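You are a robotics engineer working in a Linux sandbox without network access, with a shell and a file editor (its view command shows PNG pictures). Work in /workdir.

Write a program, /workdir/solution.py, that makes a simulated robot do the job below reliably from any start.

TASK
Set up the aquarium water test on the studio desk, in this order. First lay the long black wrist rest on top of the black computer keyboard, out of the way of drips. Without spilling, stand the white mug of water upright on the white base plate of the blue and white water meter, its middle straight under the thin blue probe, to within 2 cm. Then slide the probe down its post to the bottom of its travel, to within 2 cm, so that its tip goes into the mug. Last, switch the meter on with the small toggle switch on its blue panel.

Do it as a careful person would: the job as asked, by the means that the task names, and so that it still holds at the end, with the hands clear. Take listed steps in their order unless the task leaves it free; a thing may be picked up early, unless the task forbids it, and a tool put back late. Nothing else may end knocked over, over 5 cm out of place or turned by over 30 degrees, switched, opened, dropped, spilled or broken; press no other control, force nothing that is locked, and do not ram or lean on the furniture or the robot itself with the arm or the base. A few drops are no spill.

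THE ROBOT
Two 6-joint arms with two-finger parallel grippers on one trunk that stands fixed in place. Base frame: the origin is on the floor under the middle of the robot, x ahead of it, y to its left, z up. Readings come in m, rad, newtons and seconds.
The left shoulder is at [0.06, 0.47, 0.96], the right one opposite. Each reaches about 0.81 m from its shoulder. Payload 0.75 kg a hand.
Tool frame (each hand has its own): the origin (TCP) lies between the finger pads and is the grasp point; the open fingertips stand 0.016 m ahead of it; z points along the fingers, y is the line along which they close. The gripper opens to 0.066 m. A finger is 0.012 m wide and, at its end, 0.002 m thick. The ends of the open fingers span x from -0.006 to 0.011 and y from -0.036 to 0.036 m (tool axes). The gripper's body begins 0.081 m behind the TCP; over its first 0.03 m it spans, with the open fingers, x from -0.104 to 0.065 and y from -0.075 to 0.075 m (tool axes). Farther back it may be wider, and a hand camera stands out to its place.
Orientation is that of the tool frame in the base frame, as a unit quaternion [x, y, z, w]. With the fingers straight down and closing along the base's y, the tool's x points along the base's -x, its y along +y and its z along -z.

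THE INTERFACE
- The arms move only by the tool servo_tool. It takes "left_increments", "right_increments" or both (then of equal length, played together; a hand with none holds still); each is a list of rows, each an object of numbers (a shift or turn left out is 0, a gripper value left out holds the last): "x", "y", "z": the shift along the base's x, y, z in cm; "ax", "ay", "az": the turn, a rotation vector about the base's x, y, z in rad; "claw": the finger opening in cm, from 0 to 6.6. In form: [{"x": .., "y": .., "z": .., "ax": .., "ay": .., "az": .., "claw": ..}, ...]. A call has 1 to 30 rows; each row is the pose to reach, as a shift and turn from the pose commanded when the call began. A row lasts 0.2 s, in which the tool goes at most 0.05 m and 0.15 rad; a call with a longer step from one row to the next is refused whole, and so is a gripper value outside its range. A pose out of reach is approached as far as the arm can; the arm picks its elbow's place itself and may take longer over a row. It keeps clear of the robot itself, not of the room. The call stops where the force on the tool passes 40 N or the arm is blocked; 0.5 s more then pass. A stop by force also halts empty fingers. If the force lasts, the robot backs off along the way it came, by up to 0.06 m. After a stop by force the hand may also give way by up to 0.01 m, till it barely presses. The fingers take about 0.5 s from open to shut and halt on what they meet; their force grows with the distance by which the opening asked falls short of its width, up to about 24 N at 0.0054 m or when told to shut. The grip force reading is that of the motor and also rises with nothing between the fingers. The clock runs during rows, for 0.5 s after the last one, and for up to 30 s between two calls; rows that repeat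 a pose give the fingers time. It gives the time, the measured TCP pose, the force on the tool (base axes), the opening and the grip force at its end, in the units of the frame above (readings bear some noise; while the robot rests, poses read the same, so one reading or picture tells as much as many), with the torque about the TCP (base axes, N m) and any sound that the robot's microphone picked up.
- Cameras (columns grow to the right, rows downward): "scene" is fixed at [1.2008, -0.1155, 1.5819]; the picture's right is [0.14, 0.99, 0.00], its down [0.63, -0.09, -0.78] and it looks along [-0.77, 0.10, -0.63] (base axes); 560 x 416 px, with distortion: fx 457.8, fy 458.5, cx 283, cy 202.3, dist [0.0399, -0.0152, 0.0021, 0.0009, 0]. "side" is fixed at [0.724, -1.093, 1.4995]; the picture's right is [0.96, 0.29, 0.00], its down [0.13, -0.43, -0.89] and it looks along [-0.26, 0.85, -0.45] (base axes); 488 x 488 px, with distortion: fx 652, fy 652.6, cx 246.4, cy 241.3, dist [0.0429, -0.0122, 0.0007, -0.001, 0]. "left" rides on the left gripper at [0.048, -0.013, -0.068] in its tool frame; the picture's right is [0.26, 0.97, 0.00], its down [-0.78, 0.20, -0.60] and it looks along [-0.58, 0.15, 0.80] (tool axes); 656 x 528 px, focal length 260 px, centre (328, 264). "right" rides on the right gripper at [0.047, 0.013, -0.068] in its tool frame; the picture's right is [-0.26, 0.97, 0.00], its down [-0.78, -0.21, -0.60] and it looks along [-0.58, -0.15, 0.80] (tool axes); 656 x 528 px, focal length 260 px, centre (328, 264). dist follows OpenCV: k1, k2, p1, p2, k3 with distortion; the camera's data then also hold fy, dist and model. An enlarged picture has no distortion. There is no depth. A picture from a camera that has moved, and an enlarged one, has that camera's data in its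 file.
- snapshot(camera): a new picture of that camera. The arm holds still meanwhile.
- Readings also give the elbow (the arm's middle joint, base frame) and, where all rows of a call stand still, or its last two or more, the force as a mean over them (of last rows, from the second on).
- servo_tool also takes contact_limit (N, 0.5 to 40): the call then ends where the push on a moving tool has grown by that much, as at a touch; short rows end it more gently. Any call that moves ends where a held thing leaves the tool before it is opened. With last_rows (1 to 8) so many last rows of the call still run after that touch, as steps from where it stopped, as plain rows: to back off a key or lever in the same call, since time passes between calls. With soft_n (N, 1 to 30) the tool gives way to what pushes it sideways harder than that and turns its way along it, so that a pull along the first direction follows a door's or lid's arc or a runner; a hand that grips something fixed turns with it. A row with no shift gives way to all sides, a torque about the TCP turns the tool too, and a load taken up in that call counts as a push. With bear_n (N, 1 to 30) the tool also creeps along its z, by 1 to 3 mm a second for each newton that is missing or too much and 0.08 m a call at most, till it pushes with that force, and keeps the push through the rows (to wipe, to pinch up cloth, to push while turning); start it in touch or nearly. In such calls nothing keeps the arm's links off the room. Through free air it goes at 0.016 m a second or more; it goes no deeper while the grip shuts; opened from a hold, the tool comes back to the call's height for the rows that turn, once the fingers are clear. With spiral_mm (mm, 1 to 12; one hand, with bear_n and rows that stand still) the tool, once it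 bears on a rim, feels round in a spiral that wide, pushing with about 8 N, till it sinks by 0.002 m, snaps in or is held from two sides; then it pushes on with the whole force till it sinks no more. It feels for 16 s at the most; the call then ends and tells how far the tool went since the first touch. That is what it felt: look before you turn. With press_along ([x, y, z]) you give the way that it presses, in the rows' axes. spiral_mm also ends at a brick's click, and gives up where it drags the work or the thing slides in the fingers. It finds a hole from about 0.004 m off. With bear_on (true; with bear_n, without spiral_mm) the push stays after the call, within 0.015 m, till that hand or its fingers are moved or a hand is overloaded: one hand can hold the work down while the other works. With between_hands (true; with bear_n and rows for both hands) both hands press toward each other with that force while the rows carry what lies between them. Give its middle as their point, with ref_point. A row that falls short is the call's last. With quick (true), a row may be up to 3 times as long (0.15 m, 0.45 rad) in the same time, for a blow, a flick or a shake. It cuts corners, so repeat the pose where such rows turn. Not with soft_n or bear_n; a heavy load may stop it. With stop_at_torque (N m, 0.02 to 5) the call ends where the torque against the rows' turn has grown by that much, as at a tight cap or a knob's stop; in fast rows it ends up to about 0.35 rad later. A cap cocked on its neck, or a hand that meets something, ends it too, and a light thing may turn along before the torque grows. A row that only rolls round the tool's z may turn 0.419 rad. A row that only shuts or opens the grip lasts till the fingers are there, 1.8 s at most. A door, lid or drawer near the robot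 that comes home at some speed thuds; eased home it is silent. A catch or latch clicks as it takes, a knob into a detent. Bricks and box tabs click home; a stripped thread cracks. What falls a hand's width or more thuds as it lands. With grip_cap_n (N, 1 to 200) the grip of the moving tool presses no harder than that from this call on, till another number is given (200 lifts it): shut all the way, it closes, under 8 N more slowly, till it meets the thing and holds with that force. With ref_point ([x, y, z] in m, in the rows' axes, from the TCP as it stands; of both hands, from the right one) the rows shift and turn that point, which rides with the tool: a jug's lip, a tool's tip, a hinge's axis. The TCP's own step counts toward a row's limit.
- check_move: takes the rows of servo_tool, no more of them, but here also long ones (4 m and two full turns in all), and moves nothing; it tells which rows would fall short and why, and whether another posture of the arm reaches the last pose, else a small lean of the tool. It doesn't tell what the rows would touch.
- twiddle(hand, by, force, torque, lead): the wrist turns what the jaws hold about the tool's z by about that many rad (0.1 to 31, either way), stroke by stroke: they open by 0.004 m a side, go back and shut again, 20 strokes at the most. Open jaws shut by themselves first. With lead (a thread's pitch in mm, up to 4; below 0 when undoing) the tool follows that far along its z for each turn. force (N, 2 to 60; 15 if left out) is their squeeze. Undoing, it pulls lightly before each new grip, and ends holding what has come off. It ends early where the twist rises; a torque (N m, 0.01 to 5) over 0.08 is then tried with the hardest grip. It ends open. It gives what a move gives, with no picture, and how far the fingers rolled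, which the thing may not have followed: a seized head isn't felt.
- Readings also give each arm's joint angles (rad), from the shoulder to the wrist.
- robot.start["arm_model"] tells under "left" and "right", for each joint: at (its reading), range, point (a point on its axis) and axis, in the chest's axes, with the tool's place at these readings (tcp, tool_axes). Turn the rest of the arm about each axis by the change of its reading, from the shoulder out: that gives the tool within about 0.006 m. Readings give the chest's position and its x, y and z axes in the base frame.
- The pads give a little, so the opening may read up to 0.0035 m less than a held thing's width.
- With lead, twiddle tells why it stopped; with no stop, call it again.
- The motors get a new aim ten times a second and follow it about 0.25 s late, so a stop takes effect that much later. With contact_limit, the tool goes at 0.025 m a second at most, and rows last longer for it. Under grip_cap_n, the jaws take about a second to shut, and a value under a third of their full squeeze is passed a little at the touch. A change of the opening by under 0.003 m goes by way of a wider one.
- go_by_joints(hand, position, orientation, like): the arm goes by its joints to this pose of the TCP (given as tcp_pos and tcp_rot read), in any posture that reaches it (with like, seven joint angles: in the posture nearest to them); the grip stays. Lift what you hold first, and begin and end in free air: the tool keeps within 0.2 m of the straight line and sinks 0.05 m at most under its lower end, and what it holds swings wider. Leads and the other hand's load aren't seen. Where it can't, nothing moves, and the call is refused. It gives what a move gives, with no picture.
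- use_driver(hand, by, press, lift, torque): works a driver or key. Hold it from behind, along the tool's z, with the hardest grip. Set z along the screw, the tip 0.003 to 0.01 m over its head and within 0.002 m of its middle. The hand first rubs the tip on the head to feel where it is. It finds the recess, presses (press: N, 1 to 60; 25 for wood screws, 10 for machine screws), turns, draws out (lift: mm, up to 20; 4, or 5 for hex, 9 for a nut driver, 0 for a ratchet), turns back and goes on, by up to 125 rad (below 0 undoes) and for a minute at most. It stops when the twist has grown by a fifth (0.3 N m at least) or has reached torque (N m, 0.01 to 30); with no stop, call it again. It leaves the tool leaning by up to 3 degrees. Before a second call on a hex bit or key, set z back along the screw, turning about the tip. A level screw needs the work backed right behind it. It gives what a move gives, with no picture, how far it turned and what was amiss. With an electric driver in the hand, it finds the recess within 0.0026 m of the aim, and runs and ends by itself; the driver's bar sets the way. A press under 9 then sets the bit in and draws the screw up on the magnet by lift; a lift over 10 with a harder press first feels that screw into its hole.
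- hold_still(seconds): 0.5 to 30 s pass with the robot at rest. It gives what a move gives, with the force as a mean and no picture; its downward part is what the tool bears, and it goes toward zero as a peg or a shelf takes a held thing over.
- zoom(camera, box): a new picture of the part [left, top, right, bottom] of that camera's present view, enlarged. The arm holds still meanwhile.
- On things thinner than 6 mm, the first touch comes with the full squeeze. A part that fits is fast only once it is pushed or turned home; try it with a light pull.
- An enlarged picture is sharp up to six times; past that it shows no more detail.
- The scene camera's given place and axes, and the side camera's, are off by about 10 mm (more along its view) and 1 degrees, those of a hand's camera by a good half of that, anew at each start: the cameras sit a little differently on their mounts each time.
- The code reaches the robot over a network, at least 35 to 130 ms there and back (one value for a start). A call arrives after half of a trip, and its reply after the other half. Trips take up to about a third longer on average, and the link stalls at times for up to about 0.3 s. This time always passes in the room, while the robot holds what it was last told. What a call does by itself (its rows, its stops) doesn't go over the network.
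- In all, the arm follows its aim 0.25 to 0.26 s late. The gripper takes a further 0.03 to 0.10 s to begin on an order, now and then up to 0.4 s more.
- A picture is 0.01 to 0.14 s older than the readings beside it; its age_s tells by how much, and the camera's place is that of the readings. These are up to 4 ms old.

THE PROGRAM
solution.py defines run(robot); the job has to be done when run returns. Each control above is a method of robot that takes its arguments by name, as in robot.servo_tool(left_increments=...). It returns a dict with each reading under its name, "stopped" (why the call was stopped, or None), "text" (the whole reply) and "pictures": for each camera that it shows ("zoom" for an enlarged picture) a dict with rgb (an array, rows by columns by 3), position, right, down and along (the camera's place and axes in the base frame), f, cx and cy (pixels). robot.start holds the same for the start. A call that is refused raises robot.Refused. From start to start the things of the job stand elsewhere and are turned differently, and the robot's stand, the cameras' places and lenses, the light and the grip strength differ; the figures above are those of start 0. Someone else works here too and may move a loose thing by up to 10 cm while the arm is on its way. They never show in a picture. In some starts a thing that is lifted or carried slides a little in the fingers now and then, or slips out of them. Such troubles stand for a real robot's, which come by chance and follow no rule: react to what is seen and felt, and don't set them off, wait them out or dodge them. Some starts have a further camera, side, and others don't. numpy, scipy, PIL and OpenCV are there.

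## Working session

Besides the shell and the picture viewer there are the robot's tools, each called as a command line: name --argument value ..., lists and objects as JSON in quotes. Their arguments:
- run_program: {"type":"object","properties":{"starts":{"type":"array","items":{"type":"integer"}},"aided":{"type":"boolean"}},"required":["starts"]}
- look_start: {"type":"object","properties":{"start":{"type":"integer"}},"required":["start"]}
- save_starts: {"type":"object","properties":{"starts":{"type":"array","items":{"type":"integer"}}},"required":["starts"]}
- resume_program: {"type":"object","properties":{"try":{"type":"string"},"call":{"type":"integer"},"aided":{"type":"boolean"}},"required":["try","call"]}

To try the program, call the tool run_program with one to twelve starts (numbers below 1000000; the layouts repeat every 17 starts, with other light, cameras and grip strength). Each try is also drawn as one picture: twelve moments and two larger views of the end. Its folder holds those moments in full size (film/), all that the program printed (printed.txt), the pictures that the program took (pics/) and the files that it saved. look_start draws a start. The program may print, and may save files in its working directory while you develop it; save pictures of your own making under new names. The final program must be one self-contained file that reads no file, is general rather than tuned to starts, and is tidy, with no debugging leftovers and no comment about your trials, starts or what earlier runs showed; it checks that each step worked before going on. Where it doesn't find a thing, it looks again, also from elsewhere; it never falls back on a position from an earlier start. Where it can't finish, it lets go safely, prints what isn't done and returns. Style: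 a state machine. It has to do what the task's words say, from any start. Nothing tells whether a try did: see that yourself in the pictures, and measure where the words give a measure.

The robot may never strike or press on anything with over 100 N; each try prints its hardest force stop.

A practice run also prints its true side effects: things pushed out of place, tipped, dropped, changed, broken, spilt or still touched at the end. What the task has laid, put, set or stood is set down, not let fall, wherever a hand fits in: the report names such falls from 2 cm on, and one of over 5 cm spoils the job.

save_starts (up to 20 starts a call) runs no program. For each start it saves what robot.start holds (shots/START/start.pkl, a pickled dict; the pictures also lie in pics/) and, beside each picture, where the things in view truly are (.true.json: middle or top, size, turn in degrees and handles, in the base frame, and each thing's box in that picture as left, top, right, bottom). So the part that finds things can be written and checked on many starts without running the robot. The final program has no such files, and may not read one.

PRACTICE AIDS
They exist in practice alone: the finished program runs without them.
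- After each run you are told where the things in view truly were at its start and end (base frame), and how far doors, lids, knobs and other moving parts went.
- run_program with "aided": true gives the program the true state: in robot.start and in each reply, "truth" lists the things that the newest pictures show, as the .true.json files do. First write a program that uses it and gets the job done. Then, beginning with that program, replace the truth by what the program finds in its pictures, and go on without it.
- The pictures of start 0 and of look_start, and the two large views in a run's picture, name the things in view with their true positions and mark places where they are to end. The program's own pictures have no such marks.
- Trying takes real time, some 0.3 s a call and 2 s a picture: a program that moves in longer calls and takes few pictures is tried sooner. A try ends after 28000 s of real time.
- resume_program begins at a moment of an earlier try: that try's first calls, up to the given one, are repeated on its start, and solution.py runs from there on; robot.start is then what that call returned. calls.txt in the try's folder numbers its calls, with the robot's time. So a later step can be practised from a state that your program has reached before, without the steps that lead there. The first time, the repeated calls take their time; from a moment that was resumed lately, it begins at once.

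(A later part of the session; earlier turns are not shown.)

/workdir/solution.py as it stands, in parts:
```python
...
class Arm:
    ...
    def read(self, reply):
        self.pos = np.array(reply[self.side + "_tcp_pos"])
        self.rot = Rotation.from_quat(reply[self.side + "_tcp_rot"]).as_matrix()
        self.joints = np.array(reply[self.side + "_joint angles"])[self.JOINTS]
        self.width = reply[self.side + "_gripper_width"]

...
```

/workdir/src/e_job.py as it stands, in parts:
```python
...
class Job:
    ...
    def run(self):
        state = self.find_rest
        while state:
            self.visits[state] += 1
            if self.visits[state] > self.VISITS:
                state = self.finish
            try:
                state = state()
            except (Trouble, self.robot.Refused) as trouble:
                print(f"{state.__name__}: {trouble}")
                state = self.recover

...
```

run_program --starts '[118,24,37]' --aided true

```text
start 118: the program ran to its end; ended at 126 s after 80 calls; force stops 0; side effects: none; picture: runs/021_start118/film.png
truly, at the start (base frame, m): wrist rest middle [0.385, 0.423, 0.798], turned -107.0 degrees; computer keyboard middle [0.575, 0.322, 0.801], turned -89.0 degrees; mug middle [0.381, -0.026, 0.837], turned -90.0 degrees; water meter sample stand top [0.52, -0.246, 0.802], turned -90.0 degrees; water meter probe middle [0.548, -0.246, 1.03], slid to 0.0011 (shut 0.0, open 0.103); water meter power switch middle [0.5, -0.336, 0.854], turned to -0.0 degrees (shut 0.0, open 50.0); computer keyboard space bar key middle [0.519, 0.396, 0.806], slid to -0.0 (shut 0.0, open 0.002); water meter read button middle [0.505, -0.383, 0.845], slid to -0.0 (shut 0.0, open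 0.002); stage piano a sharp one key middle [0.327, 0.462, 0.736], turned to -0.0 degrees (shut 0.0, open 3.0); stage piano g sharp one key middle [0.327, 0.488, 0.736], turned to -0.0 degrees (shut 0.0, open 3.0); computer keyboard z key middle [0.539, 0.504, 0.806], slid to -0.0 (shut 0.0, open 0.002); stage piano f sharp one key middle [0.327, 0.515, 0.736], turned to -0.0 degrees (shut 0.0, open 3.0); stage piano c sharp two key middle [0.327, 0.42, 0.736], turned to -0.0 degrees (shut 0.0, open 3.0); stage piano g sharp five key middle [0.327, -0.172, 0.736], turned to -0.0 degrees (shut 0.0, open 3.0); stage piano a sharp five key middle [0.327, -0.199, 0.736], turned to -0.0 degrees (shut 0.0, open 3.0); stage piano f sharp five key middle [0.327, -0.146, 0.736], turned to -0.0 degrees (shut 0.0, open 3.0)
truly, at the end (base frame, m): wrist rest middle [0.385, 0.423, 0.798], turned -107.0 degrees; computer keyboard middle [0.575, 0.322, 0.801], turned -89.0 degrees; mug middle [0.511, -0.249, 0.849], turned -152.0 degrees; water meter sample stand top [0.52, -0.246, 0.802], turned -90.0 degrees; water meter probe middle [0.548, -0.246, 1.03], slid to 0.0012 (shut 0.0, open 0.103); water meter power switch middle [0.5, -0.336, 0.854], turned to -0.0 degrees (shut 0.0, open 50.0); water meter read button middle [0.505, -0.383, 0.845], slid to -0.0 (shut 0.0, open 0.002); water meter middle [0.535, -0.301, 0.931], turned -90.0 degrees; computer mouse middle [0.55, -0.045, 0.811], turned -98.0 degrees; workstation b five key middle [0.728, -0.17, 0.854], turned to -0.0 degrees (shut 0.0, open 3.0); workstation c six key middle [0.729, -0.189, 0.854], turned to -0.0 degrees (shut 0.0, open 3.0); workstation a five key middle [0.727, -0.144, 0.854], turned to -0.0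 degrees (shut 0.0, open 3.0); workstation d six key middle [0.729, -0.214, 0.854], turned to -0.0 degrees (shut 0.0, open 3.0); workstation e six key middle [0.729, -0.24, 0.854], turned to -0.0 degrees (shut 0.0, open 3.0); stage piano a sharp five key middle [0.327, -0.199, 0.736], turned to -0.0 degrees (shut 0.0, open 3.0); workstation g five key middle [0.727, -0.12, 0.854], turned to -0.0 degrees (shut 0.0, open 3.0)
truly, parts that move: water meter probe slides from 0 (shut) to 103 (open) mm: 1.1 at the start, 1.1 to 1.2 on the way, 1.2 at the end; water meter power switch turns from 0 (shut) to 50 (open) degrees: -0 at the start, -0 to -0 on the way, -0 at the end; computer keyboard space bar key slides from 0 (shut) to 2 (open) mm: -0 at the start, -0 to -0 on the way, -0 at the end; water meter read button slides from 0 (shut) to 2 (open) mm: -0 at the start, -0 to -0 on the way, -0 at the end; stage piano a sharp one key turns from 0 (shut) to 3 (open) degrees: -0 at the start, -0 to -0 on the way, -0 at the end; stage piano g sharp one key turns from 0 (shut) to 3 (open) degrees: -0 at the start, -0 to -0 on the way, -0 at the end; computer keyboard z key slides from 0 (shut) to 2 (open) mm: -0 at the start, -0 to -0 on the way, -0 at the end; stage piano f sharp one key turns from 0 (shut) to 3 (open) degrees: -0 at the start, -0 to -0 on the way, -0 at the end
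trouble at 0.53
carry_mug: injected
carry_mug: the mug slides in the fingers

start 24: the program ran to its end; ended at 122 s after 75 calls; force stops 0; side effects: none; picture: runs/021_start24/film.png
truly, at the start (base frame, m): wrist rest middle [0.451, 0.251, 0.798], turned -81.0 degrees; computer keyboard middle [0.625, 0.272, 0.801], turned -89.0 degrees; mug middle [0.423, -0.211, 0.837], turned -90.0 degrees; water meter sample stand top [0.57, -0.296, 0.802], turned -90.0 degrees; water meter probe middle [0.598, -0.296, 1.03], slid to 0.0011 (shut 0.0, open 0.103); water meter power switch middle [0.55, -0.386, 0.854], turned to -0.0 degrees (shut 0.0, open 50.0); stage piano f sharp one key middle [0.377, 0.465, 0.736], turned to -0.0 degrees (shut 0.0, open 3.0); stage piano g sharp one key middle [0.377, 0.438, 0.736], turned to -0.0 degrees (shut 0.0, open 3.0); stage piano d sharp one key middle [0.377, 0.507, 0.736], turned to -0.0 degrees (shut 0.0, open 3.0); stage piano f one key middle [0.34, 0.476, 0.728], turned to -0.0 degrees (shut 0.0, open 3.0); stage piano g one key middle [0.339, 0.451, 0.728], turned to -0.0 degrees (shut 0.0, open 3.0); stage piano e one key middle [0.341, 0.495, 0.728], turned to -0.0 degrees (shut 0.0, open 3.0); stage piano a sharp one key middle [0.377, 0.412, 0.736], turned to -0.0 degrees (shut 0.0, open 3.0); stage piano a one key middle [0.339, 0.426, 0.728], turned to -0.0 degrees (shut 0.0, open 3.0); stage piano c sharp one key middle [0.377, 0.535, 0.736], turned to -0.0 degrees (shut 0.0, open 3.0); stage piano d one key middle [0.342, 0.521, 0.728], turned to -0.0 degrees (shut 0.0, open 3.0)
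truly, at the end (base frame, m): wrist rest middle [0.451, 0.251, 0.798], turned -81.0 degrees; computer keyboard middle [0.625, 0.272, 0.801], turned -89.0 degrees; mug middle [0.562, -0.297, 0.849], turned -156.0 degrees; water meter sample stand top [0.57, -0.296, 0.802], turned -90.0 degrees; water meter probe middle [0.598, -0.296, 1.03], slid to 0.0012 (shut 0.0, open 0.103); water meter power switch middle [0.55, -0.386, 0.854], turned to -0.0 degrees (shut 0.0, open 50.0); water meter read button middle [0.555, -0.433, 0.845], slid to -0.0 (shut 0.0, open 0.002); water meter middle [0.585, -0.351, 0.931], turned -90.0 degrees; computer mouse middle [0.6, -0.095, 0.811], turned -98.0 degrees; workstation b five key middle [0.778, -0.22, 0.854], turned to -0.0 degrees (shut 0.0, open 3.0); workstation c six key middle [0.779, -0.239, 0.854], turned to -0.0 degrees (shut 0.0, open 3.0); workstation d six key middle [0.779, -0.264, 0.854], turned to -0.0 degrees (shut 0.0, open 3.0); workstation a five key middle [0.777, -0.194, 0.854], turned to -0.0 degrees (shut 0.0, open 3.0); workstation e six key middle [0.779, -0.29, 0.854], turned to -0.0 degrees (shut 0.0, open 3.0); workstation f six key middle [0.778, -0.309, 0.854], turned to -0.0 degrees (shut 0.0, open 3.0); workstation g five key middle [0.777, -0.17, 0.854], turned to -0.0 degrees (shut 0.0, open 3.0)
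truly, parts that move: water meter probe slides from 0 (shut) to 103 (open) mm: 1.1 at the start, 1.1 to 1.2 on the way, 1.2 at the end; water meter power switch turns from 0 (shut) to 50 (open) degrees: -0 at the start, -0 to -0 on the way, -0 at the end; stage piano f sharp one key turns from 0 (shut) to 3 (open) degrees: -0 at the start, -0 to -0 on the way, -0 at the end; stage piano g sharp one key turns from 0 (shut) to 3 (open) degrees: -0 at the start, -0 to -0 on the way, -0 at the end; stage piano d sharp one key turns from 0 (shut) to 3 (open) degrees: -0 at the start, -0 to -0 on the way, -0 at the end; stage piano f one key turns from 0 (shut) to 3 (open) degrees: -0 at the start, -0 to -0 on the way, -0 at the end; stage piano g one key turns from 0 (shut) to 3 (open) degrees: -0 at the start, -0 to -0 on the way, -0 at the end; stage piano e one key turns from 0 (shut) to 3 (open) degrees: -0 at the start, -0 to -0 on the way, -0 at the end
trouble at 0.53
carry_mug: injected

start 37: the program ran to its end; ended at 124 s after 75 calls; force stops 0; side effects: none; picture: runs/021_start37/film.png
truly, at the start (base frame, m): wrist rest middle [0.427, 0.393, 0.798], turned 96.0 degrees; computer keyboard middle [0.575, 0.372, 0.801], turned -89.0 degrees; mug middle [0.381, -0.006, 0.837], turned -90.0 degrees; water meter sample stand top [0.52, -0.196, 0.802], turned -90.0 degrees; water meter probe middle [0.548, -0.196, 1.03], slid to 0.0011 (shut 0.0, open 0.103); water meter power switch middle [0.499, -0.286, 0.854], turned to -0.0 degrees (shut 0.0, open 50.0); water meter read button middle [0.505, -0.333, 0.845], slid to -0.0 (shut 0.0, open 0.002); stage piano c sharp six key middle [0.327, -0.191, 0.736], turned to -0.0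 degrees (shut 0.0, open 3.0); stage piano a sharp five key middle [0.327, -0.149, 0.736], turned to -0.0 degrees (shut 0.0, open 3.0); stage piano d sharp six key middle [0.327, -0.219, 0.736], turned to -0.0 degrees (shut 0.0, open 3.0); stage piano d sharp four key middle [0.327, 0.111, 0.736], turned to -0.0 degrees (shut 0.0, open 3.0); stage piano f sharp four key middle [0.327, 0.069, 0.736], turned to -0.0 degrees (shut 0.0, open 3.0); stage piano g sharp five key middle [0.327, -0.123, 0.736], turned to -0.0 degrees (shut 0.0, open 3.0); water meter middle [0.535, -0.251, 0.931], turned -90.0 degrees; stage piano c sharp four key middle [0.327, 0.139, 0.736], turned to -0.0 degrees (shut 0.0, open 3.0); stage piano g sharp four key middle [0.327, 0.043, 0.736], turned to -0.0 degrees (shut 0.0, open 3.0)
truly, at the end (base frame, m): wrist rest middle [0.427, 0.393, 0.798], turned 96.0 degrees; computer keyboard middle [0.575, 0.372, 0.801], turned -89.0 degrees; mug middle [0.508, -0.198, 0.849], turned -161.0 degrees; water meter sample stand top [0.52, -0.196, 0.802], turned -90.0 degrees; water meter probe middle [0.548, -0.196, 1.03], slid to 0.0012 (shut 0.0, open 0.103); water meter power switch middle [0.499, -0.286, 0.854], turned to -0.0 degrees (shut 0.0, open 50.0); water meter read button middle [0.505, -0.333, 0.845], slid to -0.0 (shut 0.0, open 0.002); water meter middle [0.535, -0.251, 0.931], turned -90.0 degrees; computer mouse middle [0.55, 0.005, 0.811], turned -98.0 degrees; workstation b five key middle [0.728, -0.12, 0.854], turned to -0.0 degrees (shut 0.0, open 3.0); workstation c six key middle [0.729, -0.139, 0.854], turned to -0.0 degrees (shut 0.0, open 3.0); workstation d six key middle [0.729, -0.164, 0.854], turned to -0.0 degrees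 (shut 0.0, open 3.0); workstation a five key middle [0.727, -0.095, 0.854], turned to -0.0 degrees (shut 0.0, open 3.0); workstation e six key middle [0.729, -0.19, 0.854], turned to -0.0 degrees (shut 0.0, open 3.0); workstation g five key middle [0.727, -0.07, 0.854], turned to -0.0 degrees (shut 0.0, open 3.0); workstation f six key middle [0.728, -0.209, 0.854], turned to -0.0 degrees (shut 0.0, open 3.0)
truly, parts that move: water meter probe slides from 0 (shut) to 103 (open) mm: 1.1 at the start, 1.1 to 1.2 on the way, 1.2 at the end; water meter power switch turns from 0 (shut) to 50 (open) degrees: -0 at the start, -0 to -0 on the way, -0 at the end; water meter read button slides from 0 (shut) to 2 (open) mm: -0 at the start, -0 to -0 on the way, -0 at the end; stage piano c sharp six key turns from 0 (shut) to 3 (open) degrees: -0 at the start, -0 to -0 on the way, -0 at the end; stage piano a sharp five key turns from 0 (shut) to 3 (open) degrees: -0 at the start, -0 to -0 on the way, -0 at the end; stage piano d sharp six key turns from 0 (shut) to 3 (open) degrees: -0 at the start, -0 to -0 on the way, -0 at the end; stage piano d sharp four key turns from 0 (shut) to 3 (open) degrees: -0 at the start, -0 to -0 on the way, -0 at the end; stage piano f sharp four key turns from 0 (shut) to 3 (open) degrees: -0 at the start, -0 to -0 on the way, -0 at the end
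trouble at 0.59
carry_mug: injected
```

```bash
cd /workdir; python - <<'E'
p='src/e_job.py'; s=open(p).read()
a="except (Trouble, self.robot.Refused) as trouble:"
assert s.count(a)==1
s=s.replace(a,"except (Trouble, self.robot.Refused, ValueError, cv2.error) as trouble:")
open(p,'w').write(s)
E
cat src/*.py > solution.py; python -c "import solution"; python - <<'E'
import re
s=open('/workdir/solution.py').read()
names=set(re.findall(r'\b[A-Za-z_][A-Za-z_0-9]*\b',s))
defs=set(re.findall(r'def (\w+)',s))|set(n for n in names if n.isupper())|set(re.findall(r'self\.(\w+)',s))
print([d for d in defs if len(re.findall(r'\b'+d+r'\b',s))<2])
print(len(s.split('\n')), max(map(len,s.split('\n'))))
E
md5sum solution.py
```

```text
['BORDER_CONSTANT', 'INTER_LINEAR']
1100 118
cb564d40c3d2201ddcfc36c49d2e216e  solution.py
```

run_program --starts '[204,205,206,207,208,209,210,211,212]'

```text
start 204: the program ran to its end; ended at 198 s after 128 calls; force stops 0; side effects: none; picture: runs/022_start204/film.png
truly, at the start (base frame, m): wrist rest middle [0.469, 0.352, 0.798], turned -93.0 degrees; computer keyboard middle [0.625, 0.272, 0.801], turned -89.0 degrees; mug middle [0.469, -0.145, 0.837], turned -90.0 degrees; water meter sample stand top [0.57, -0.296, 0.802], turned -90.0 degrees; water meter probe middle [0.598, -0.296, 1.03], slid to 0.0011 (shut 0.0, open 0.103); water meter power switch middle [0.549, -0.386, 0.854], turned to -0.0 degrees (shut 0.0, open 50.0); stage piano f sharp one key middle [0.377, 0.465, 0.736], turned to -0.0 degrees (shut 0.0, open 3.0); stage piano g sharp one key middle [0.377, 0.438, 0.736], turned to -0.0 degrees (shut 0.0, open 3.0); stage piano d sharp one key middle [0.377, 0.507, 0.736], turned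 to -0.0 degrees (shut 0.0, open 3.0); stage piano f one key middle [0.34, 0.476, 0.728], turned to -0.0 degrees (shut 0.0, open 3.0); stage piano g one key middle [0.34, 0.451, 0.728], turned to -0.0 degrees (shut 0.0, open 3.0); stage piano e one key middle [0.341, 0.495, 0.728], turned to -0.0 degrees (shut 0.0, open 3.0); stage piano f sharp five key middle [0.377, -0.196, 0.736], turned to -0.0 degrees (shut 0.0, open 3.0); stage piano a sharp one key middle [0.377, 0.412, 0.736], turned to -0.0 degrees (shut 0.0, open 3.0); stage piano g sharp five key middle [0.377, -0.223, 0.736], turned to -0.0 degrees (shut 0.0, open 3.0); stage piano a one key middle [0.34, 0.426, 0.728], turned to -0.0 degrees (shut 0.0, open 3.0)
truly, at the end (base frame, m): wrist rest middle [0.626, 0.268, 0.814], turned -89.0 degrees; computer keyboard middle [0.625, 0.272, 0.801], turned -89.0 degrees; mug middle [0.559, -0.296, 0.849], turned -160.0 degrees; water meter sample stand top [0.569, -0.296, 0.802], turned -90.0 degrees; water meter probe middle [0.597, -0.296, 0.928], slid to 0.103 (shut 0.0, open 0.103); water meter power switch middle [0.56, -0.386, 0.854], turned to 50.0 degrees (shut 0.0, open 50.0); stage piano d sharp five key middle [0.377, -0.154, 0.736], turned to -0.0 degrees (shut 0.0, open 3.0); stage piano c sharp five key middle [0.377, -0.126, 0.736], turned to -0.0 degrees (shut 0.0, open 3.0); stage piano d five key middle [0.342, -0.14, 0.728], turned to -0.0 degrees (shut 0.0, open 3.0); stage piano e five key middle [0.341, -0.166, 0.728], turned to -0.0 degrees (shut 0.0, open 3.0); stage piano f sharp five key middle [0.377, -0.196, 0.736], turned to -0.0 degrees (shut 0.0, open 3.0); stage piano c five key middle [0.341, -0.114, 0.728], turned to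 -0.0 degrees (shut 0.0, open 3.0); stage piano a sharp four key middle [0.377, -0.084, 0.736], turned to -0.0 degrees (shut 0.0, open 3.0); stage piano f five key middle [0.34, -0.185, 0.728], turned to -0.0 degrees (shut 0.0, open 3.0); stage piano b four key middle [0.34, -0.095, 0.728], turned to -0.0 degrees (shut 0.0, open 3.0); stage piano g sharp five key middle [0.377, -0.223, 0.736], turned to -0.0 degrees (shut 0.0, open 3.0)
truly, parts that move: water meter probe slides from 0 (shut) to 103 (open) mm: 1.1 at the start, 1.1 to 103 on the way, 103 at the end; water meter power switch turns from 0 (shut) to 50 (open) degrees: -0 at the start, -0 to 50 on the way, 50 at the end; stage piano f sharp one key turns from 0 (shut) to 3 (open) degrees: -0 at the start, -0 to -0 on the way, -0 at the end; stage piano g sharp one key turns from 0 (shut) to 3 (open) degrees: -0 at the start, -0 to -0 on the way, -0 at the end; stage piano d sharp one key turns from 0 (shut) to 3 (open) degrees: -0 at the start, -0 to -0 on the way, -0 at the end; stage piano f one key turns from 0 (shut) to 3 (open) degrees: -0 at the start, -0 to -0 on the way, -0 at the end; stage piano g one key turns from 0 (shut) to 3 (open) degrees: -0 at the start, -0 to -0 on the way, -0 at the end; stage piano e one key turns from 0 (shut) to 3 (open) degrees: -0 at the start, -0 to -0 on the way, -0 at the end
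carry_mug: the mug slipped out
The job is done.

start 205: the program ran to its end; ended at 156 s after 95 calls; force stops 0; side effects: none; picture: runs/022_start205/film.png
truly, at the start (base frame, m): wrist rest middle [0.43, 0.35, 0.798], turned -93.0 degrees; computer keyboard middle [0.575, 0.372, 0.801], turned -89.0 degrees; mug middle [0.376, -0.199, 0.837], turned -90.0 degrees; water meter sample stand top [0.52, -0.196, 0.802], turned -90.0 degrees; water meter probe middle [0.548, -0.196, 1.03], slid to 0.0011 (shut 0.0, open 0.103); water meter power switch middle [0.499, -0.286, 0.854], turned to -0.0 degrees (shut 0.0, open 50.0); computer keyboard space bar key middle [0.519, 0.446, 0.806], slid to -0.0 (shut 0.0, open 0.002); stage piano c sharp two key middle [0.327, 0.47, 0.736], turned to -0.0 degrees (shut 0.0, open 3.0); stage piano d sharp two key middle [0.327, 0.442, 0.736], turned to -0.0 degrees (shut 0.0, open 3.0); stage piano a sharp one key middle [0.327, 0.512, 0.736], turned to -0.0 degrees (shut 0.0, open 3.0); stage piano f sharp two key middle [0.327, 0.399, 0.736], turned to -0.0 degrees (shut 0.0, open 3.0); stage piano g sharp one key middle [0.327, 0.538, 0.736], turned to -0.0 degrees (shut 0.0, open 3.0); stage piano d two key middle [0.292, 0.456, 0.728], turned to -0.0 degrees (shut 0.0, open 3.0); stage piano c two key middle [0.291, 0.481, 0.728], turned to -0.0 degrees (shut 0.0, open 3.0); stage piano b one key middle [0.29, 0.5, 0.728], turned to -0.0 degrees (shut 0.0, open 3.0); stage piano a sharp five key middle [0.327, -0.149, 0.736], turned to -0.0 degrees (shut 0.0, open 3.0)
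truly, at the end (base frame, m): wrist rest middle [0.579, 0.375, 0.815], turned -88.0 degrees; computer keyboard middle [0.575, 0.372, 0.801], turned -89.0 degrees; mug middle [0.511, -0.201, 0.849], turned -135.0 degrees; water meter sample stand top [0.52, -0.195, 0.802], turned -90.0 degrees; water meter probe middle [0.548, -0.195, 0.928], slid to 0.103 (shut 0.0, open 0.103); water meter power switch middle [0.51, -0.285, 0.854], turned to 50.0 degrees (shut 0.0, open 50.0); water meter read button middle [0.505, -0.332, 0.845], slid to -0.0 (shut 0.0, open 0.002); stage piano a sharp five key middle [0.327, -0.149, 0.736], turned to -0.0 degrees (shut 0.0, open 3.0); stage piano g sharp five key middle [0.327, -0.123, 0.736], turned to -0.0 degrees (shut 0.0, open 3.0); stage piano c sharp six key middle [0.327, -0.191, 0.736], turned to -0.0 degrees (shut 0.0, open 3.0); stage piano f sharp five key middle [0.327, -0.096, 0.736], turned to -0.0 degrees (shut 0.0, open 3.0); stage piano d sharp six key middle [0.327, -0.219, 0.736], turned to -0.0 degrees (shut 0.0, open 3.0); stage piano b five key middle [0.29, -0.16, 0.728], turned to -0.0 degrees (shut 0.0, open 3.0); stage piano a five key middle [0.289, -0.135, 0.728], turned to -0.0 degrees (shut 0.0, open 3.0); stage piano c six key middle [0.291, -0.179, 0.728], turned to -0.0 degrees (shut 0.0, open 3.0); stage piano g five key middle [0.289, -0.11, 0.728], turned to -0.0 degrees (shut 0.0, open 3.0)
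truly, parts that move: water meter probe slides from 0 (shut) to 103 (open) mm: 1.1 at the start, 1.1 to 103 on the way, 103 at the end; water meter power switch turns from 0 (shut) to 50 (open) degrees: -0 at the start, -0 to 50 on the way, 50 at the end; computer keyboard space bar key slides from 0 (shut) to 2 (open) mm: -0 at the start, -0 to -0 on the way, -0 at the end; stage piano c sharp two key turns from 0 (shut) to 3 (open) degrees: -0 at the start, -0 to -0 on the way, -0 at the end; stage piano d sharp two key turns from 0 (shut) to 3 (open) degrees: -0 at the start, -0 to -0 on the way, -0 at the end; stage piano a sharp one key turns from 0 (shut) to 3 (open) degrees: -0 at the start, -0 to -0 on the way, -0 at the end; stage piano f sharp two key turns from 0 (shut) to 3 (open) degrees: -0 at the start, -0 to -0 on the way, -0 at the end; stage piano g sharp one key turns from 0 (shut) to 3 (open) degrees: -0 at the start, -0 to -0 on the way, -0 at the end
The job is done.

start 206: the program ran to its end; ended at 167 s after 99 calls; force stops 0; side effects: none; picture: runs/022_start206/film.png
truly, at the start (base frame, m): wrist rest middle [0.372, 0.239, 0.798], turned 94.0 degrees; computer keyboard middle [0.553, 0.251, 0.801], turned -85.0 degrees; mug middle [0.39, -0.195, 0.837], turned -90.0 degrees; water meter sample stand top [0.52, -0.296, 0.802], turned -90.0 degrees; water meter probe middle [0.548, -0.296, 1.03], slid to 0.0011 (shut 0.0, open 0.103); water meter power switch middle [0.499, -0.386, 0.854], turned to -0.0 degrees (shut 0.0, open 50.0); water meter read button middle [0.505, -0.433, 0.845], slid to -0.0 (shut 0.0, open 0.002); computer keyboard z key middle [0.506, 0.431, 0.806], slid to -0.0 (shut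 0.0, open 0.002); computer keyboard s key middle [0.529, 0.415, 0.806], slid to -0.0 (shut 0.0, open 0.002); stage piano f sharp one key middle [0.327, 0.465, 0.736], turned to -0.0 degrees (shut 0.0, open 3.0); stage piano g sharp one key middle [0.327, 0.438, 0.736], turned to -0.0 degrees (shut 0.0, open 3.0); stage piano d sharp one key middle [0.327, 0.507, 0.736], turned to -0.0 degrees (shut 0.0, open 3.0); computer keyboard space bar key middle [0.492, 0.321, 0.806], slid to -0.0 (shut 0.0, open 0.002); stage piano d sharp six key middle [0.327, -0.319, 0.736], turned to -0.0 degrees (shut 0.0, open 3.0); stage piano a sharp one key middle [0.327, 0.412, 0.736], turned to -0.0 degrees (shut 0.0, open 3.0); stage piano c sharp six key middle [0.327, -0.291, 0.736], turned to -0.0 degrees (shut 0.0, open 3.0)
truly, at the end (base frame, m): wrist rest middle [0.549, 0.249, 0.815], turned 93.0 degrees; computer keyboard middle [0.553, 0.251, 0.801], turned -85.0 degrees; mug middle [0.512, -0.302, 0.849], turned -134.0 degrees; water meter sample stand top [0.519, -0.296, 0.802], turned -90.0 degrees; water meter probe middle [0.547, -0.296, 0.928], slid to 0.103 (shut 0.0, open 0.103); water meter power switch middle [0.51, -0.386, 0.854], turned to 50.0 degrees (shut 0.0, open 50.0); stage piano d sharp five key middle [0.327, -0.154, 0.736], turned to -0.0 degrees (shut 0.0, open 3.0); stage piano c sharp five key middle [0.327, -0.126, 0.736], turned to -0.0 degrees (shut 0.0, open 3.0); stage piano f sharp five key middle [0.327, -0.196, 0.736], turned to -0.0 degrees (shut 0.0, open 3.0); computer keyboard z key middle [0.506, 0.431, 0.806], slid to -0.0 (shut 0.0, open 0.002); stage piano a sharp four key middle [0.327, -0.084, 0.736], turned to -0.0 degrees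 (shut 0.0, open 3.0); stage piano d five key middle [0.292, -0.14, 0.728], turned to -0.0 degrees (shut 0.0, open 3.0); stage piano e five key middle [0.291, -0.166, 0.728], turned to -0.0 degrees (shut 0.0, open 3.0); stage piano g sharp five key middle [0.327, -0.223, 0.736], turned to -0.0 degrees (shut 0.0, open 3.0); stage piano c five key middle [0.291, -0.114, 0.728], turned to -0.0 degrees (shut 0.0, open 3.0); stage piano g sharp four key middle [0.327, -0.057, 0.736], turned to -0.0 degrees (shut 0.0, open 3.0)
truly, parts that move: water meter probe slides from 0 (shut) to 103 (open) mm: 1.1 at the start, 1.1 to 103 on the way, 103 at the end; water meter power switch turns from 0 (shut) to 50 (open) degrees: -0 at the start, -0 to 50 on the way, 50 at the end; water meter read button slides from 0 (shut) to 2 (open) mm: -0 at the start, -0 to -0 on the way, -0 at the end; computer keyboard z key slides from 0 (shut) to 2 (open) mm: -0 at the start, -0 to -0 on the way, -0 at the end; computer keyboard s key slides from 0 (shut) to 2 (open) mm: -0 at the start, -0 to -0 on the way, -0 at the end; stage piano f sharp one key turns from 0 (shut) to 3 (open) degrees: -0 at the start, -0 to -0 on the way, -0 at the end; stage piano g sharp one key turns from 0 (shut) to 3 (open) degrees: -0 at the start, -0 to -0 on the way, -0 at the end; stage piano d sharp one key turns from 0 (shut) to 3 (open) degrees: -0 at the start, -0 to -0 on the way, -0 at the end
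The job is done.

start 207: the program ran to its end; ended at 166 s after 100 calls; force stops 0; side effects: none; picture: runs/022_start207/film.png
truly, at the start (base frame, m): wrist rest middle [0.427, 0.393, 0.798], turned 96.0 degrees; computer keyboard middle [0.575, 0.372, 0.801], turned -89.0 degrees; mug middle [0.381, -0.006, 0.837], turned -90.0 degrees; water meter sample stand top [0.52, -0.196, 0.802], turned -90.0 degrees; water meter probe middle [0.548, -0.196, 1.03], slid to 0.0011 (shut 0.0, open 0.103); water meter power switch middle [0.499, -0.286, 0.854], turned to -0.0 degrees (shut 0.0, open 50.0); stage piano f sharp four key middle [0.327, 0.069, 0.736], turned to -0.0 degrees (shut 0.0, open 3.0); stage piano d sharp four key middle [0.327, 0.111, 0.736], turned to -0.0 degrees (shut 0.0, open 3.0); stage piano g sharp four key middle [0.327, 0.043, 0.736], turned to -0.0 degrees (shut 0.0, open 3.0); stage piano g sharp five key middle [0.327, -0.123, 0.736], turned to -0.0 degrees (shut 0.0, open 3.0); stage piano a sharp five key middle [0.327, -0.149, 0.736], turned to -0.0 degrees (shut 0.0, open 3.0); stage piano c sharp four key middle [0.327, 0.139, 0.736], turned to -0.0 degrees (shut 0.0, open 3.0); stage piano f four key middle [0.29, 0.08, 0.728], turned to -0.0 degrees (shut 0.0, open 3.0); stage piano e four key middle [0.291, 0.099, 0.728], turned to -0.0 degrees (shut 0.0, open 3.0); stage piano f sharp five key middle [0.327, -0.096, 0.736], turned to -0.0 degrees (shut 0.0, open 3.0); stage piano g four key middle [0.289, 0.055, 0.728], turned to -0.0 degrees (shut 0.0, open 3.0)
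truly, at the end (base frame, m): wrist rest middle [0.571, 0.378, 0.815], turned 90.0 degrees; computer keyboard middle [0.575, 0.372, 0.801], turned -89.0 degrees; mug middle [0.509, -0.202, 0.849], turned -143.0 degrees; water meter sample stand top [0.517, -0.197, 0.802], turned -89.0 degrees; water meter probe middle [0.545, -0.197, 0.928], slid to 0.103 (shut 0.0, open 0.103); water meter power switch middle [0.509, -0.287, 0.854], turned to 50.0 degrees (shut 0.0, open 50.0); stage piano a sharp five key middle [0.327, -0.149, 0.736], turned to -0.0 degrees (shut 0.0, open 3.0); stage piano g sharp five key middle [0.327, -0.123, 0.736], turned to -0.0 degrees (shut 0.0, open 3.0); stage piano f sharp five key middle [0.327, -0.096, 0.736], turned to -0.0 degrees (shut 0.0, open 3.0); stage piano c sharp six key middle [0.327, -0.191, 0.736], turned to -0.0 degrees (shut 0.0, open 3.0); water meter read button middle [0.504, -0.334, 0.845], slid to -0.0 (shut 0.0, open 0.002); stage piano a five key middle [0.289, -0.135, 0.728], turned to -0.0 degrees (shut 0.0, open 3.0); stage piano d sharp six key middle [0.327, -0.219, 0.736], turned to -0.0 degrees (shut 0.0, open 3.0); stage piano b five key middle [0.29, -0.16, 0.728], turned to -0.0 degrees (shut 0.0, open 3.0); stage piano g five key middle [0.289, -0.11, 0.728], turned to -0.0 degrees (shut 0.0, open 3.0); stage piano c six key middle [0.291, -0.179, 0.728], turned to -0.0 degrees (shut 0.0, open 3.0)
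truly, parts that move: water meter probe slides from 0 (shut) to 103 (open) mm: 1.1 at the start, 0.6 to 103 on the way, 103 at the end; water meter power switch turns from 0 (shut) to 50 (open) degrees: -0 at the start, -0 to 50 on the way, 50 at the end; stage piano f sharp four key turns from 0 (shut) to 3 (open) degrees: -0 at the start, -0 to -0 on the way, -0 at the end; stage piano d sharp four key turns from 0 (shut) to 3 (open) degrees: -0 at the start, -0 to -0 on the way, -0 at the end; stage piano g sharp four key turns from 0 (shut) to 3 (open) degrees: -0 at the start, -0 to -0 on the way, -0 at the end; stage piano g sharp five key turns from 0 (shut) to 3 (open) degrees: -0 at the start, -0 to -0 on the way, -0 at the end; stage piano a sharp five key turns from 0 (shut) to 3 (open) degrees: -0 at the start, -0 to -0 on the way, -0 at the end; stage piano c sharp four key turns from 0 (shut) to 3 (open) degrees: -0 at the start, -0 to -0 on the way, -0 at the end
The job is done.

start 208: the program ran to its end; ended at 194 s after 129 calls; force stops 0; side effects: none; picture: runs/022_start208/film.png
truly, at the start (base frame, m): wrist rest middle [0.42, 0.36, 0.798], turned -87.0 degrees; computer keyboard middle [0.575, 0.322, 0.801], turned -89.0 degrees; mug middle [0.398, -0.026, 0.837], turned -90.0 degrees; water meter sample stand top [0.52, -0.246, 0.802], turned -90.0 degrees; water meter probe middle [0.548, -0.246, 1.03], slid to 0.0011 (shut 0.0, open 0.103); water meter power switch middle [0.5, -0.336, 0.854], turned to -0.0 degrees (shut 0.0, open 50.0); computer keyboard space bar key middle [0.519, 0.396, 0.806], slid to -0.0 (shut 0.0, open 0.002); stage piano a sharp one key middle [0.327, 0.462, 0.736], turned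 to -0.0 degrees (shut 0.0, open 3.0); stage piano g sharp one key middle [0.327, 0.488, 0.736], turned to -0.0 degrees (shut 0.0, open 3.0); computer keyboard z key middle [0.539, 0.504, 0.806], slid to -0.0 (shut 0.0, open 0.002); stage piano f sharp one key middle [0.327, 0.515, 0.736], turned to -0.0 degrees (shut 0.0, open 3.0); stage piano c sharp two key middle [0.327, 0.42, 0.736], turned to -0.0 degrees (shut 0.0, open 3.0); stage piano a one key middle [0.289, 0.476, 0.728], turned to -0.0 degrees (shut 0.0, open 3.0); stage piano d sharp two key middle [0.327, 0.392, 0.736], turned to -0.0 degrees (shut 0.0, open 3.0); stage piano b one key middle [0.29, 0.451, 0.728], turned to -0.0 degrees (shut 0.0, open 3.0); stage piano g one key middle [0.289, 0.501, 0.728], turned to -0.0 degrees (shut 0.0, open 3.0)
truly, at the end (base frame, m): wrist rest middle [0.576, 0.317, 0.814], turned -89.0 degrees; computer keyboard middle [0.575, 0.322, 0.801], turned -89.0 degrees; mug middle [0.522, -0.251, 0.849], turned -138.0 degrees; water meter sample stand top [0.52, -0.246, 0.802], turned -90.0 degrees; water meter probe middle [0.548, -0.246, 0.928], slid to 0.103 (shut 0.0, open 0.103); water meter power switch middle [0.511, -0.336, 0.854], turned to 50.0 degrees (shut 0.0, open 50.0); stage piano f sharp five key middle [0.327, -0.146, 0.736], turned to -0.0 degrees (shut 0.0, open 3.0); stage piano g sharp five key middle [0.327, -0.172, 0.736], turned to -0.0 degrees (shut 0.0, open 3.0); stage piano a sharp five key middle [0.327, -0.199, 0.736], turned to -0.0 degrees (shut 0.0, open 3.0); stage piano d sharp five key middle [0.327, -0.104, 0.736], turned to -0.0 degrees (shut 0.0, open 3.0); stage piano g five key middle [0.289, -0.16, 0.728], turned to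 -0.0 degrees (shut 0.0, open 3.0); stage piano c sharp five key middle [0.327, -0.076, 0.736], turned to -0.0 degrees (shut 0.0, open 3.0); stage piano f five key middle [0.29, -0.135, 0.728], turned to -0.0 degrees (shut 0.0, open 3.0); stage piano a five key middle [0.289, -0.185, 0.728], turned to -0.0 degrees (shut 0.0, open 3.0); stage piano e five key middle [0.291, -0.116, 0.728], turned to -0.0 degrees (shut 0.0, open 3.0); stage piano c sharp six key middle [0.327, -0.241, 0.736], turned to -0.0 degrees (shut 0.0, open 3.0)
truly, parts that move: water meter probe slides from 0 (shut) to 103 (open) mm: 1.1 at the start, 1.1 to 103 on the way, 103 at the end; water meter power switch turns from 0 (shut) to 50 (open) degrees: -0 at the start, -0 to 50 on the way, 50 at the end; computer keyboard space bar key slides from 0 (shut) to 2 (open) mm: -0 at the start, -0 to -0 on the way, -0 at the end; stage piano a sharp one key turns from 0 (shut) to 3 (open) degrees: -0 at the start, -0 to -0 on the way, -0 at the end; stage piano g sharp one key turns from 0 (shut) to 3 (open) degrees: -0 at the start, -0 to -0 on the way, -0 at the end; computer keyboard z key slides from 0 (shut) to 2 (open) mm: -0 at the start, -0 to -0 on the way, -0 at the end; stage piano f sharp one key turns from 0 (shut) to 3 (open) degrees: -0 at the start, -0 to -0 on the way, -0 at the end; stage piano c sharp two key turns from 0 (shut) to 3 (open) degrees: -0 at the start, -0 to -0 on the way, -0 at the end
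The job is done.

start 209: the program ran to its end; ended at 159 s after 99 calls; force stops 0; side effects: none; picture: runs/022_start209/film.png
truly, at the start (base frame, m): wrist rest middle [0.388, 0.35, 0.798], turned 103.0 degrees; computer keyboard middle [0.575, 0.322, 0.801], turned -89.0 degrees; mug middle [0.376, -0.142, 0.837], turned -90.0 degrees; water meter sample stand top [0.52, -0.246, 0.802], turned -90.0 degrees; water meter probe middle [0.548, -0.246, 1.03], slid to 0.0011 (shut 0.0, open 0.103); water meter power switch middle [0.499, -0.336, 0.854], turned to -0.0 degrees (shut 0.0, open 50.0); computer keyboard space bar key middle [0.519, 0.396, 0.806], slid to -0.0 (shut 0.0, open 0.002); stage piano a sharp one key middle [0.327, 0.462, 0.736], turned to -0.0 degrees (shut 0.0, open 3.0); stage piano g sharp one key middle [0.327, 0.488, 0.736], turned to -0.0 degrees (shut 0.0, open 3.0); water meter read button middle [0.505, -0.383, 0.845], slid to -0.0 (shut 0.0, open 0.002); stage piano f sharp one key middle [0.327, 0.515, 0.736], turned to -0.0 degrees (shut 0.0, open 3.0); computer keyboard z key middle [0.539, 0.504, 0.806], slid to -0.0 (shut 0.0, open 0.002); stage piano c sharp two key middle [0.327, 0.42, 0.736], turned to -0.0 degrees (shut 0.0, open 3.0); stage piano g sharp five key middle [0.327, -0.173, 0.736], turned to -0.0 degrees (shut 0.0, open 3.0); stage piano a sharp five key middle [0.327, -0.199, 0.736], turned to -0.0 degrees (shut 0.0, open 3.0); stage piano f sharp five key middle [0.327, -0.146, 0.736], turned to -0.0 degrees (shut 0.0, open 3.0)
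truly, at the end (base frame, m): wrist rest middle [0.579, 0.322, 0.815], turned 92.0 degrees; computer keyboard middle [0.575, 0.322, 0.801], turned -89.0 degrees; mug middle [0.513, -0.253, 0.849], turned -133.0 degrees; water meter sample stand top [0.52, -0.247, 0.802], turned -90.0 degrees; water meter probe middle [0.548, -0.247, 0.928], slid to 0.103 (shut 0.0, open 0.103); water meter power switch middle [0.51, -0.337, 0.854], turned to 50.0 degrees (shut 0.0, open 50.0); stage piano f sharp five key middle [0.327, -0.146, 0.736], turned to -0.0 degrees (shut 0.0, open 3.0); stage piano g sharp five key middle [0.327, -0.173, 0.736], turned to -0.0 degrees (shut 0.0, open 3.0); stage piano d sharp five key middle [0.327, -0.104, 0.736], turned to -0.0 degrees (shut 0.0, open 3.0); stage piano a sharp five key middle [0.327, -0.199, 0.736], turned to -0.0 degrees (shut 0.0, open 3.0); stage piano c sharp five key middle [0.327, -0.076, 0.736], turned to -0.0 degrees (shut 0.0, open 3.0); stage piano g five key middle [0.289, -0.16, 0.728], turned to -0.0 degrees (shut 0.0, open 3.0); stage piano f five key middle [0.29, -0.135, 0.728], turned to -0.0 degrees (shut 0.0, open 3.0); stage piano e five key middle [0.291, -0.116, 0.728], turned to -0.0 degrees (shut 0.0, open 3.0); stage piano a five key middle [0.289, -0.185, 0.728], turned to -0.0 degrees (shut 0.0, open 3.0); stage piano c sharp six key middle [0.327, -0.241, 0.736], turned to -0.0 degrees (shut 0.0, open 3.0)
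truly, parts that move: water meter probe slides from 0 (shut) to 103 (open) mm: 1.1 at the start, 1.1 to 103 on the way, 103 at the end; water meter power switch turns from 0 (shut) to 50 (open) degrees: -0 at the start, -0 to 50 on the way, 50 at the end; computer keyboard space bar key slides from 0 (shut) to 2 (open) mm: -0 at the start, -0 to -0 on the way, -0 at the end; stage piano a sharp one key turns from 0 (shut) to 3 (open) degrees: -0 at the start, -0 to -0 on the way, -0 at the end; stage piano g sharp one key turns from 0 (shut) to 3 (open) degrees: -0 at the start, -0 to -0 on the way, -0 at the end; water meter read button slides from 0 (shut) to 2 (open) mm: -0 at the start, -0 to -0 on the way, -0 at the end; stage piano f sharp one key turns from 0 (shut) to 3 (open) degrees: -0 at the start, -0 to -0 on the way, -0 at the end; computer keyboard z key slides from 0 (shut) to 2 (open) mm: -0 at the start, -0 to -0 on the way, -0 at the end
The job is done.

start 210: the program ran to its end; ended at 160 s after 98 calls; force stops 0; side effects: none; picture: runs/022_start210/film.png
truly, at the start (base frame, m): wrist rest middle [0.356, 0.399, 0.798], turned 95.0 degrees; computer keyboard middle [0.536, 0.406, 0.801], turned 87.0 degrees; mug middle [0.395, -0.159, 0.837], turned -90.0 degrees; water meter sample stand top [0.52, -0.246, 0.802], turned -90.0 degrees; water meter probe middle [0.548, -0.246, 1.03], slid to 0.0011 (shut 0.0, open 0.103); water meter power switch middle [0.499, -0.336, 0.854], turned to -0.0 degrees (shut 0.0, open 50.0); water meter read button middle [0.505, -0.383, 0.845], slid to -0.0 (shut 0.0, open 0.002); stage piano a sharp one key middle [0.327, 0.462, 0.736], turned to -0.0 degrees (shut 0.0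, open 3.0); stage piano g sharp one key middle [0.327, 0.488, 0.736], turned to -0.0 degrees (shut 0.0, open 3.0); stage piano f sharp one key middle [0.327, 0.515, 0.736], turned to -0.0 degrees (shut 0.0, open 3.0); stage piano c sharp two key middle [0.327, 0.42, 0.736], turned to -0.0 degrees (shut 0.0, open 3.0); stage piano c sharp six key middle [0.327, -0.241, 0.736], turned to -0.0 degrees (shut 0.0, open 3.0); stage piano a one key middle [0.29, 0.476, 0.728], turned to -0.0 degrees (shut 0.0, open 3.0); stage piano d sharp two key middle [0.327, 0.392, 0.736], turned to -0.0 degrees (shut 0.0, open 3.0); stage piano b one key middle [0.29, 0.45, 0.728], turned to -0.0 degrees (shut 0.0, open 3.0); stage piano a sharp five key middle [0.327, -0.199, 0.736], turned to -0.0 degrees (shut 0.0, open 3.0)
truly, at the end (base frame, m): wrist rest middle [0.54, 0.404, 0.815], turned 88.0 degrees; computer keyboard middle [0.536, 0.406, 0.801], turned 87.0 degrees; mug middle [0.508, -0.259, 0.849], turned -136.0 degrees; water meter sample stand top [0.518, -0.247, 0.802], turned -90.0 degrees; water meter probe middle [0.546, -0.247, 0.928], slid to 0.103 (shut 0.0, open 0.103); water meter power switch middle [0.51, -0.337, 0.854], turned to 50.0 degrees (shut 0.0, open 50.0); stage piano f sharp five key middle [0.327, -0.146, 0.736], turned to -0.0 degrees (shut 0.0, open 3.0); stage piano g sharp five key middle [0.327, -0.173, 0.736], turned to -0.0 degrees (shut 0.0, open 3.0); stage piano d sharp five key middle [0.327, -0.104, 0.736], turned to -0.0 degrees (shut 0.0, open 3.0); stage piano a sharp five key middle [0.327, -0.199, 0.736], turned to -0.0 degrees (shut 0.0, open 3.0); stage piano c sharp five key middle [0.327, -0.076, 0.736], turned to -0.0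 degrees (shut 0.0, open 3.0); stage piano g five key middle [0.289, -0.16, 0.728], turned to -0.0 degrees (shut 0.0, open 3.0); stage piano f five key middle [0.29, -0.135, 0.728], turned to -0.0 degrees (shut 0.0, open 3.0); stage piano e five key middle [0.291, -0.116, 0.728], turned to -0.0 degrees (shut 0.0, open 3.0); stage piano a five key middle [0.289, -0.185, 0.728], turned to -0.0 degrees (shut 0.0, open 3.0); stage piano c sharp six key middle [0.327, -0.241, 0.736], turned to -0.0 degrees (shut 0.0, open 3.0)
truly, parts that move: water meter probe slides from 0 (shut) to 103 (open) mm: 1.1 at the start, 1.1 to 103 on the way, 103 at the end; water meter power switch turns from 0 (shut) to 50 (open) degrees: -0 at the start, -0 to 50 on the way, 50 at the end; water meter read button slides from 0 (shut) to 2 (open) mm: -0 at the start, -0 to -0 on the way, -0 at the end; stage piano a sharp one key turns from 0 (shut) to 3 (open) degrees: -0 at the start, -0 to -0 on the way, -0 at the end; stage piano g sharp one key turns from 0 (shut) to 3 (open) degrees: -0 at the start, -0 to -0 on the way, -0 at the end; stage piano f sharp one key turns from 0 (shut) to 3 (open) degrees: -0 at the start, -0 to -0 on the way, -0 at the end; stage piano c sharp two key turns from 0 (shut) to 3 (open) degrees: -0 at the start, -0 to -0 on the way, -0 at the end; stage piano c sharp six key turns from 0 (shut) to 3 (open) degrees: -0 at the start, -0 to -0 on the way, -0 at the end
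The job is done.

start 211: the program ran to its end; ended at 159 s after 94 calls; force stops 0; side effects: none; picture: runs/022_start211/film.png
truly, at the start (base frame, m): wrist rest middle [0.451, 0.251, 0.798], turned -81.0 degrees; computer keyboard middle [0.625, 0.272, 0.801], turned -89.0 degrees; mug middle [0.423, -0.211, 0.837], turned -90.0 degrees; water meter sample stand top [0.57, -0.296, 0.802], turned -90.0 degrees; water meter probe middle [0.598, -0.296, 1.03], slid to 0.0011 (shut 0.0, open 0.103); water meter power switch middle [0.549, -0.386, 0.854], turned to -0.0 degrees (shut 0.0, open 50.0)
truly, at the end (base frame, m): wrist rest middle [0.625, 0.273, 0.815], turned -88.0 degrees; computer keyboard middle [0.625, 0.272, 0.801], turned -89.0 degrees; mug middle [0.566, -0.297, 0.849], turned -143.0 degrees; water meter sample stand top [0.57, -0.296, 0.802], turned -90.0 degrees; water meter probe middle [0.598, -0.296, 0.928], slid to 0.103 (shut 0.0, open 0.103); water meter power switch middle [0.56, -0.386, 0.854], turned to 50.0 degrees (shut 0.0, open 50.0); stage piano d sharp five key middle [0.377, -0.154, 0.736], turned to -0.0 degrees (shut 0.0, open 3.0); stage piano c sharp five key middle [0.377, -0.126, 0.736], turned to -0.0 degrees (shut 0.0, open 3.0); stage piano d five key middle [0.342, -0.14, 0.728], turned to -0.0 degrees (shut 0.0, open 3.0); stage piano f sharp five key middle [0.377, -0.196, 0.736], turned to -0.0 degrees (shut 0.0, open 3.0); stage piano e five key middle [0.341, -0.166, 0.728], turned to -0.0 degrees (shut 0.0, open 3.0); stage piano f five key middle [0.34, -0.185, 0.728], turned to -0.0 degrees (shut 0.0, open 3.0); stage piano c five key middle [0.341, -0.114, 0.728], turned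 to -0.0 degrees (shut 0.0, open 3.0); stage piano a sharp four key middle [0.377, -0.084, 0.736], turned to -0.0 degrees (shut 0.0, open 3.0); stage piano b four key middle [0.34, -0.095, 0.728], turned to -0.0 degrees (shut 0.0, open 3.0); stage piano g sharp five key middle [0.377, -0.223, 0.736], turned to -0.0 degrees (shut 0.0, open 3.0)
truly, parts that move: water meter probe slides from 0 (shut) to 103 (open) mm: 1.1 at the start, 1.1 to 103 on the way, 103 at the end; water meter power switch turns from 0 (shut) to 50 (open) degrees: -0 at the start, -0 to 50 on the way, 50 at the end; computer keyboard space bar key slides from 0 (shut) to 2 (open) mm: -0 at the start, -0 to -0 on the way, -0 at the end; stage piano d sharp two key turns from 0 (shut) to 3 (open) degrees: -0 at the start, -0 to -0 on the way, -0 at the end; stage piano c sharp two key turns from 0 (shut) to 3 (open) degrees: -0 at the start, -0 to -0 on the way, -0 at the end; stage piano f sharp two key turns from 0 (shut) to 3 (open) degrees: -0 at the start, -0 to -0 on the way, -0 at the end; stage piano g sharp two key turns from 0 (shut) to 3 (open) degrees: -0 at the start, -0 to -0 on the way, -0 at the end; stage piano a sharp one key turns from 0 (shut) to 3 (open) degrees: -0 at the start, -0 to -0 on the way, -0 at the end
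The job is done.

start 212: the program ran to its end; ended at 155 s after 97 calls; force stops 0; side effects: none; picture: runs/022_start212/film.png
truly, at the start (base frame, m): wrist rest middle [0.515, 0.33, 0.798], turned -89.0 degrees; computer keyboard middle [0.625, 0.322, 0.801], turned -89.0 degrees; mug middle [0.427, -0.126, 0.837], turned -90.0 degrees; water meter sample stand top [0.57, -0.246, 0.802], turned -90.0 degrees; water meter probe middle [0.598, -0.246, 1.03], slid to 0.0011 (shut 0.0, open 0.103); water meter power switch middle [0.549, -0.336, 0.854], turned to -0.0 degrees (shut 0.0, open 50.0); stage piano a sharp one key middle [0.377, 0.462, 0.736], turned to -0.0 degrees (shut 0.0, open 3.0); stage piano g sharp one key middle [0.377, 0.488, 0.736], turned to -0.0 degrees (shut 0.0, open 3.0); stage piano a one key middle [0.34, 0.476, 0.728], turned to -0.0 degrees (shut 0.0, open 3.0); stage piano f sharp one key middle [0.377, 0.515, 0.736], turned to -0.0 degrees (shut 0.0, open 3.0); stage piano b one key middle [0.34, 0.45, 0.728], turned to -0.0 degrees (shut 0.0, open 3.0); stage piano c sharp two key middle [0.377, 0.42, 0.736], turned to -0.0 degrees (shut 0.0, open 3.0); stage piano g one key middle [0.34, 0.501, 0.728], turned to -0.0 degrees (shut 0.0, open 3.0); stage piano c two key middle [0.341, 0.431, 0.728], turned to -0.0 degrees (shut 0.0, open 3.0); stage piano f one key middle [0.34, 0.526, 0.728], turned to -0.0 degrees (shut 0.0, open 3.0); stage piano d sharp two key middle [0.377, 0.392, 0.736], turned to -0.0 degrees (shut 0.0, open 3.0)
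truly, at the end (base frame, m): wrist rest middle [0.626, 0.327, 0.815], turned -89.0 degrees; computer keyboard middle [0.625, 0.322, 0.801], turned -89.0 degrees; mug middle [0.565, -0.247, 0.849], turned -140.0 degrees; water meter sample stand top [0.569, -0.246, 0.802], turned -90.0 degrees; water meter probe middle [0.597, -0.246, 0.928], slid to 0.103 (shut 0.0, open 0.103); water meter power switch middle [0.56, -0.336, 0.854], turned to 49.9 degrees (shut 0.0, open 50.0); stage piano f sharp five key middle [0.377, -0.146, 0.736], turned to -0.0 degrees (shut 0.0, open 3.0); stage piano g sharp five key middle [0.377, -0.173, 0.736], turned to -0.0 degrees (shut 0.0, open 3.0); stage piano g five key middle [0.339, -0.16, 0.728], turned to -0.0 degrees (shut 0.0, open 3.0); stage piano f five key middle [0.34, -0.135, 0.728], turned to -0.0 degrees (shut 0.0, open 3.0); stage piano d sharp five key middle [0.377, -0.104, 0.736], turned to -0.0 degrees (shut 0.0, open 3.0); stage piano e five key middle [0.341, -0.116, 0.728], turned to -0.0 degrees (shut 0.0, open 3.0); stage piano a sharp five key middle [0.377, -0.199, 0.736], turned to -0.0 degrees (shut 0.0, open 3.0); stage piano a five key middle [0.339, -0.185, 0.728], turned to -0.0 degrees (shut 0.0, open 3.0); stage piano d five key middle [0.342, -0.09, 0.728], turned to -0.0 degrees (shut 0.0, open 3.0); stage piano c sharp five key middle [0.377, -0.076, 0.736], turned to -0.0 degrees (shut 0.0, open 3.0)
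truly, parts that move: water meter probe slides from 0 (shut) to 103 (open) mm: 1.1 at the start, 1.1 to 103 on the way, 103 at the end; water meter power switch turns from 0 (shut) to 50 (open) degrees: -0 at the start, -0 to 49.9 on the way, 49.9 at the end; stage piano a sharp one key turns from 0 (shut) to 3 (open) degrees: -0 at the start, -0 to -0 on the way, -0 at the end; stage piano g sharp one key turns from 0 (shut) to 3 (open) degrees: -0 at the start, -0 to -0 on the way, -0 at the end; stage piano a one key turns from 0 (shut) to 3 (open) degrees: -0 at the start, -0 to -0 on the way, -0 at the end; stage piano f sharp one key turns from 0 (shut) to 3 (open) degrees: -0 at the start, -0 to -0 on the way, -0 at the end; stage piano b one key turns from 0 (shut) to 3 (open) degrees: -0 at the start, -0 to -0 on the way, -0 at the end; stage piano c sharp two key turns from 0 (shut) to 3 (open) degrees: -0 at the start, -0 to -0 on the way, -0 at the end
The job is done.
```

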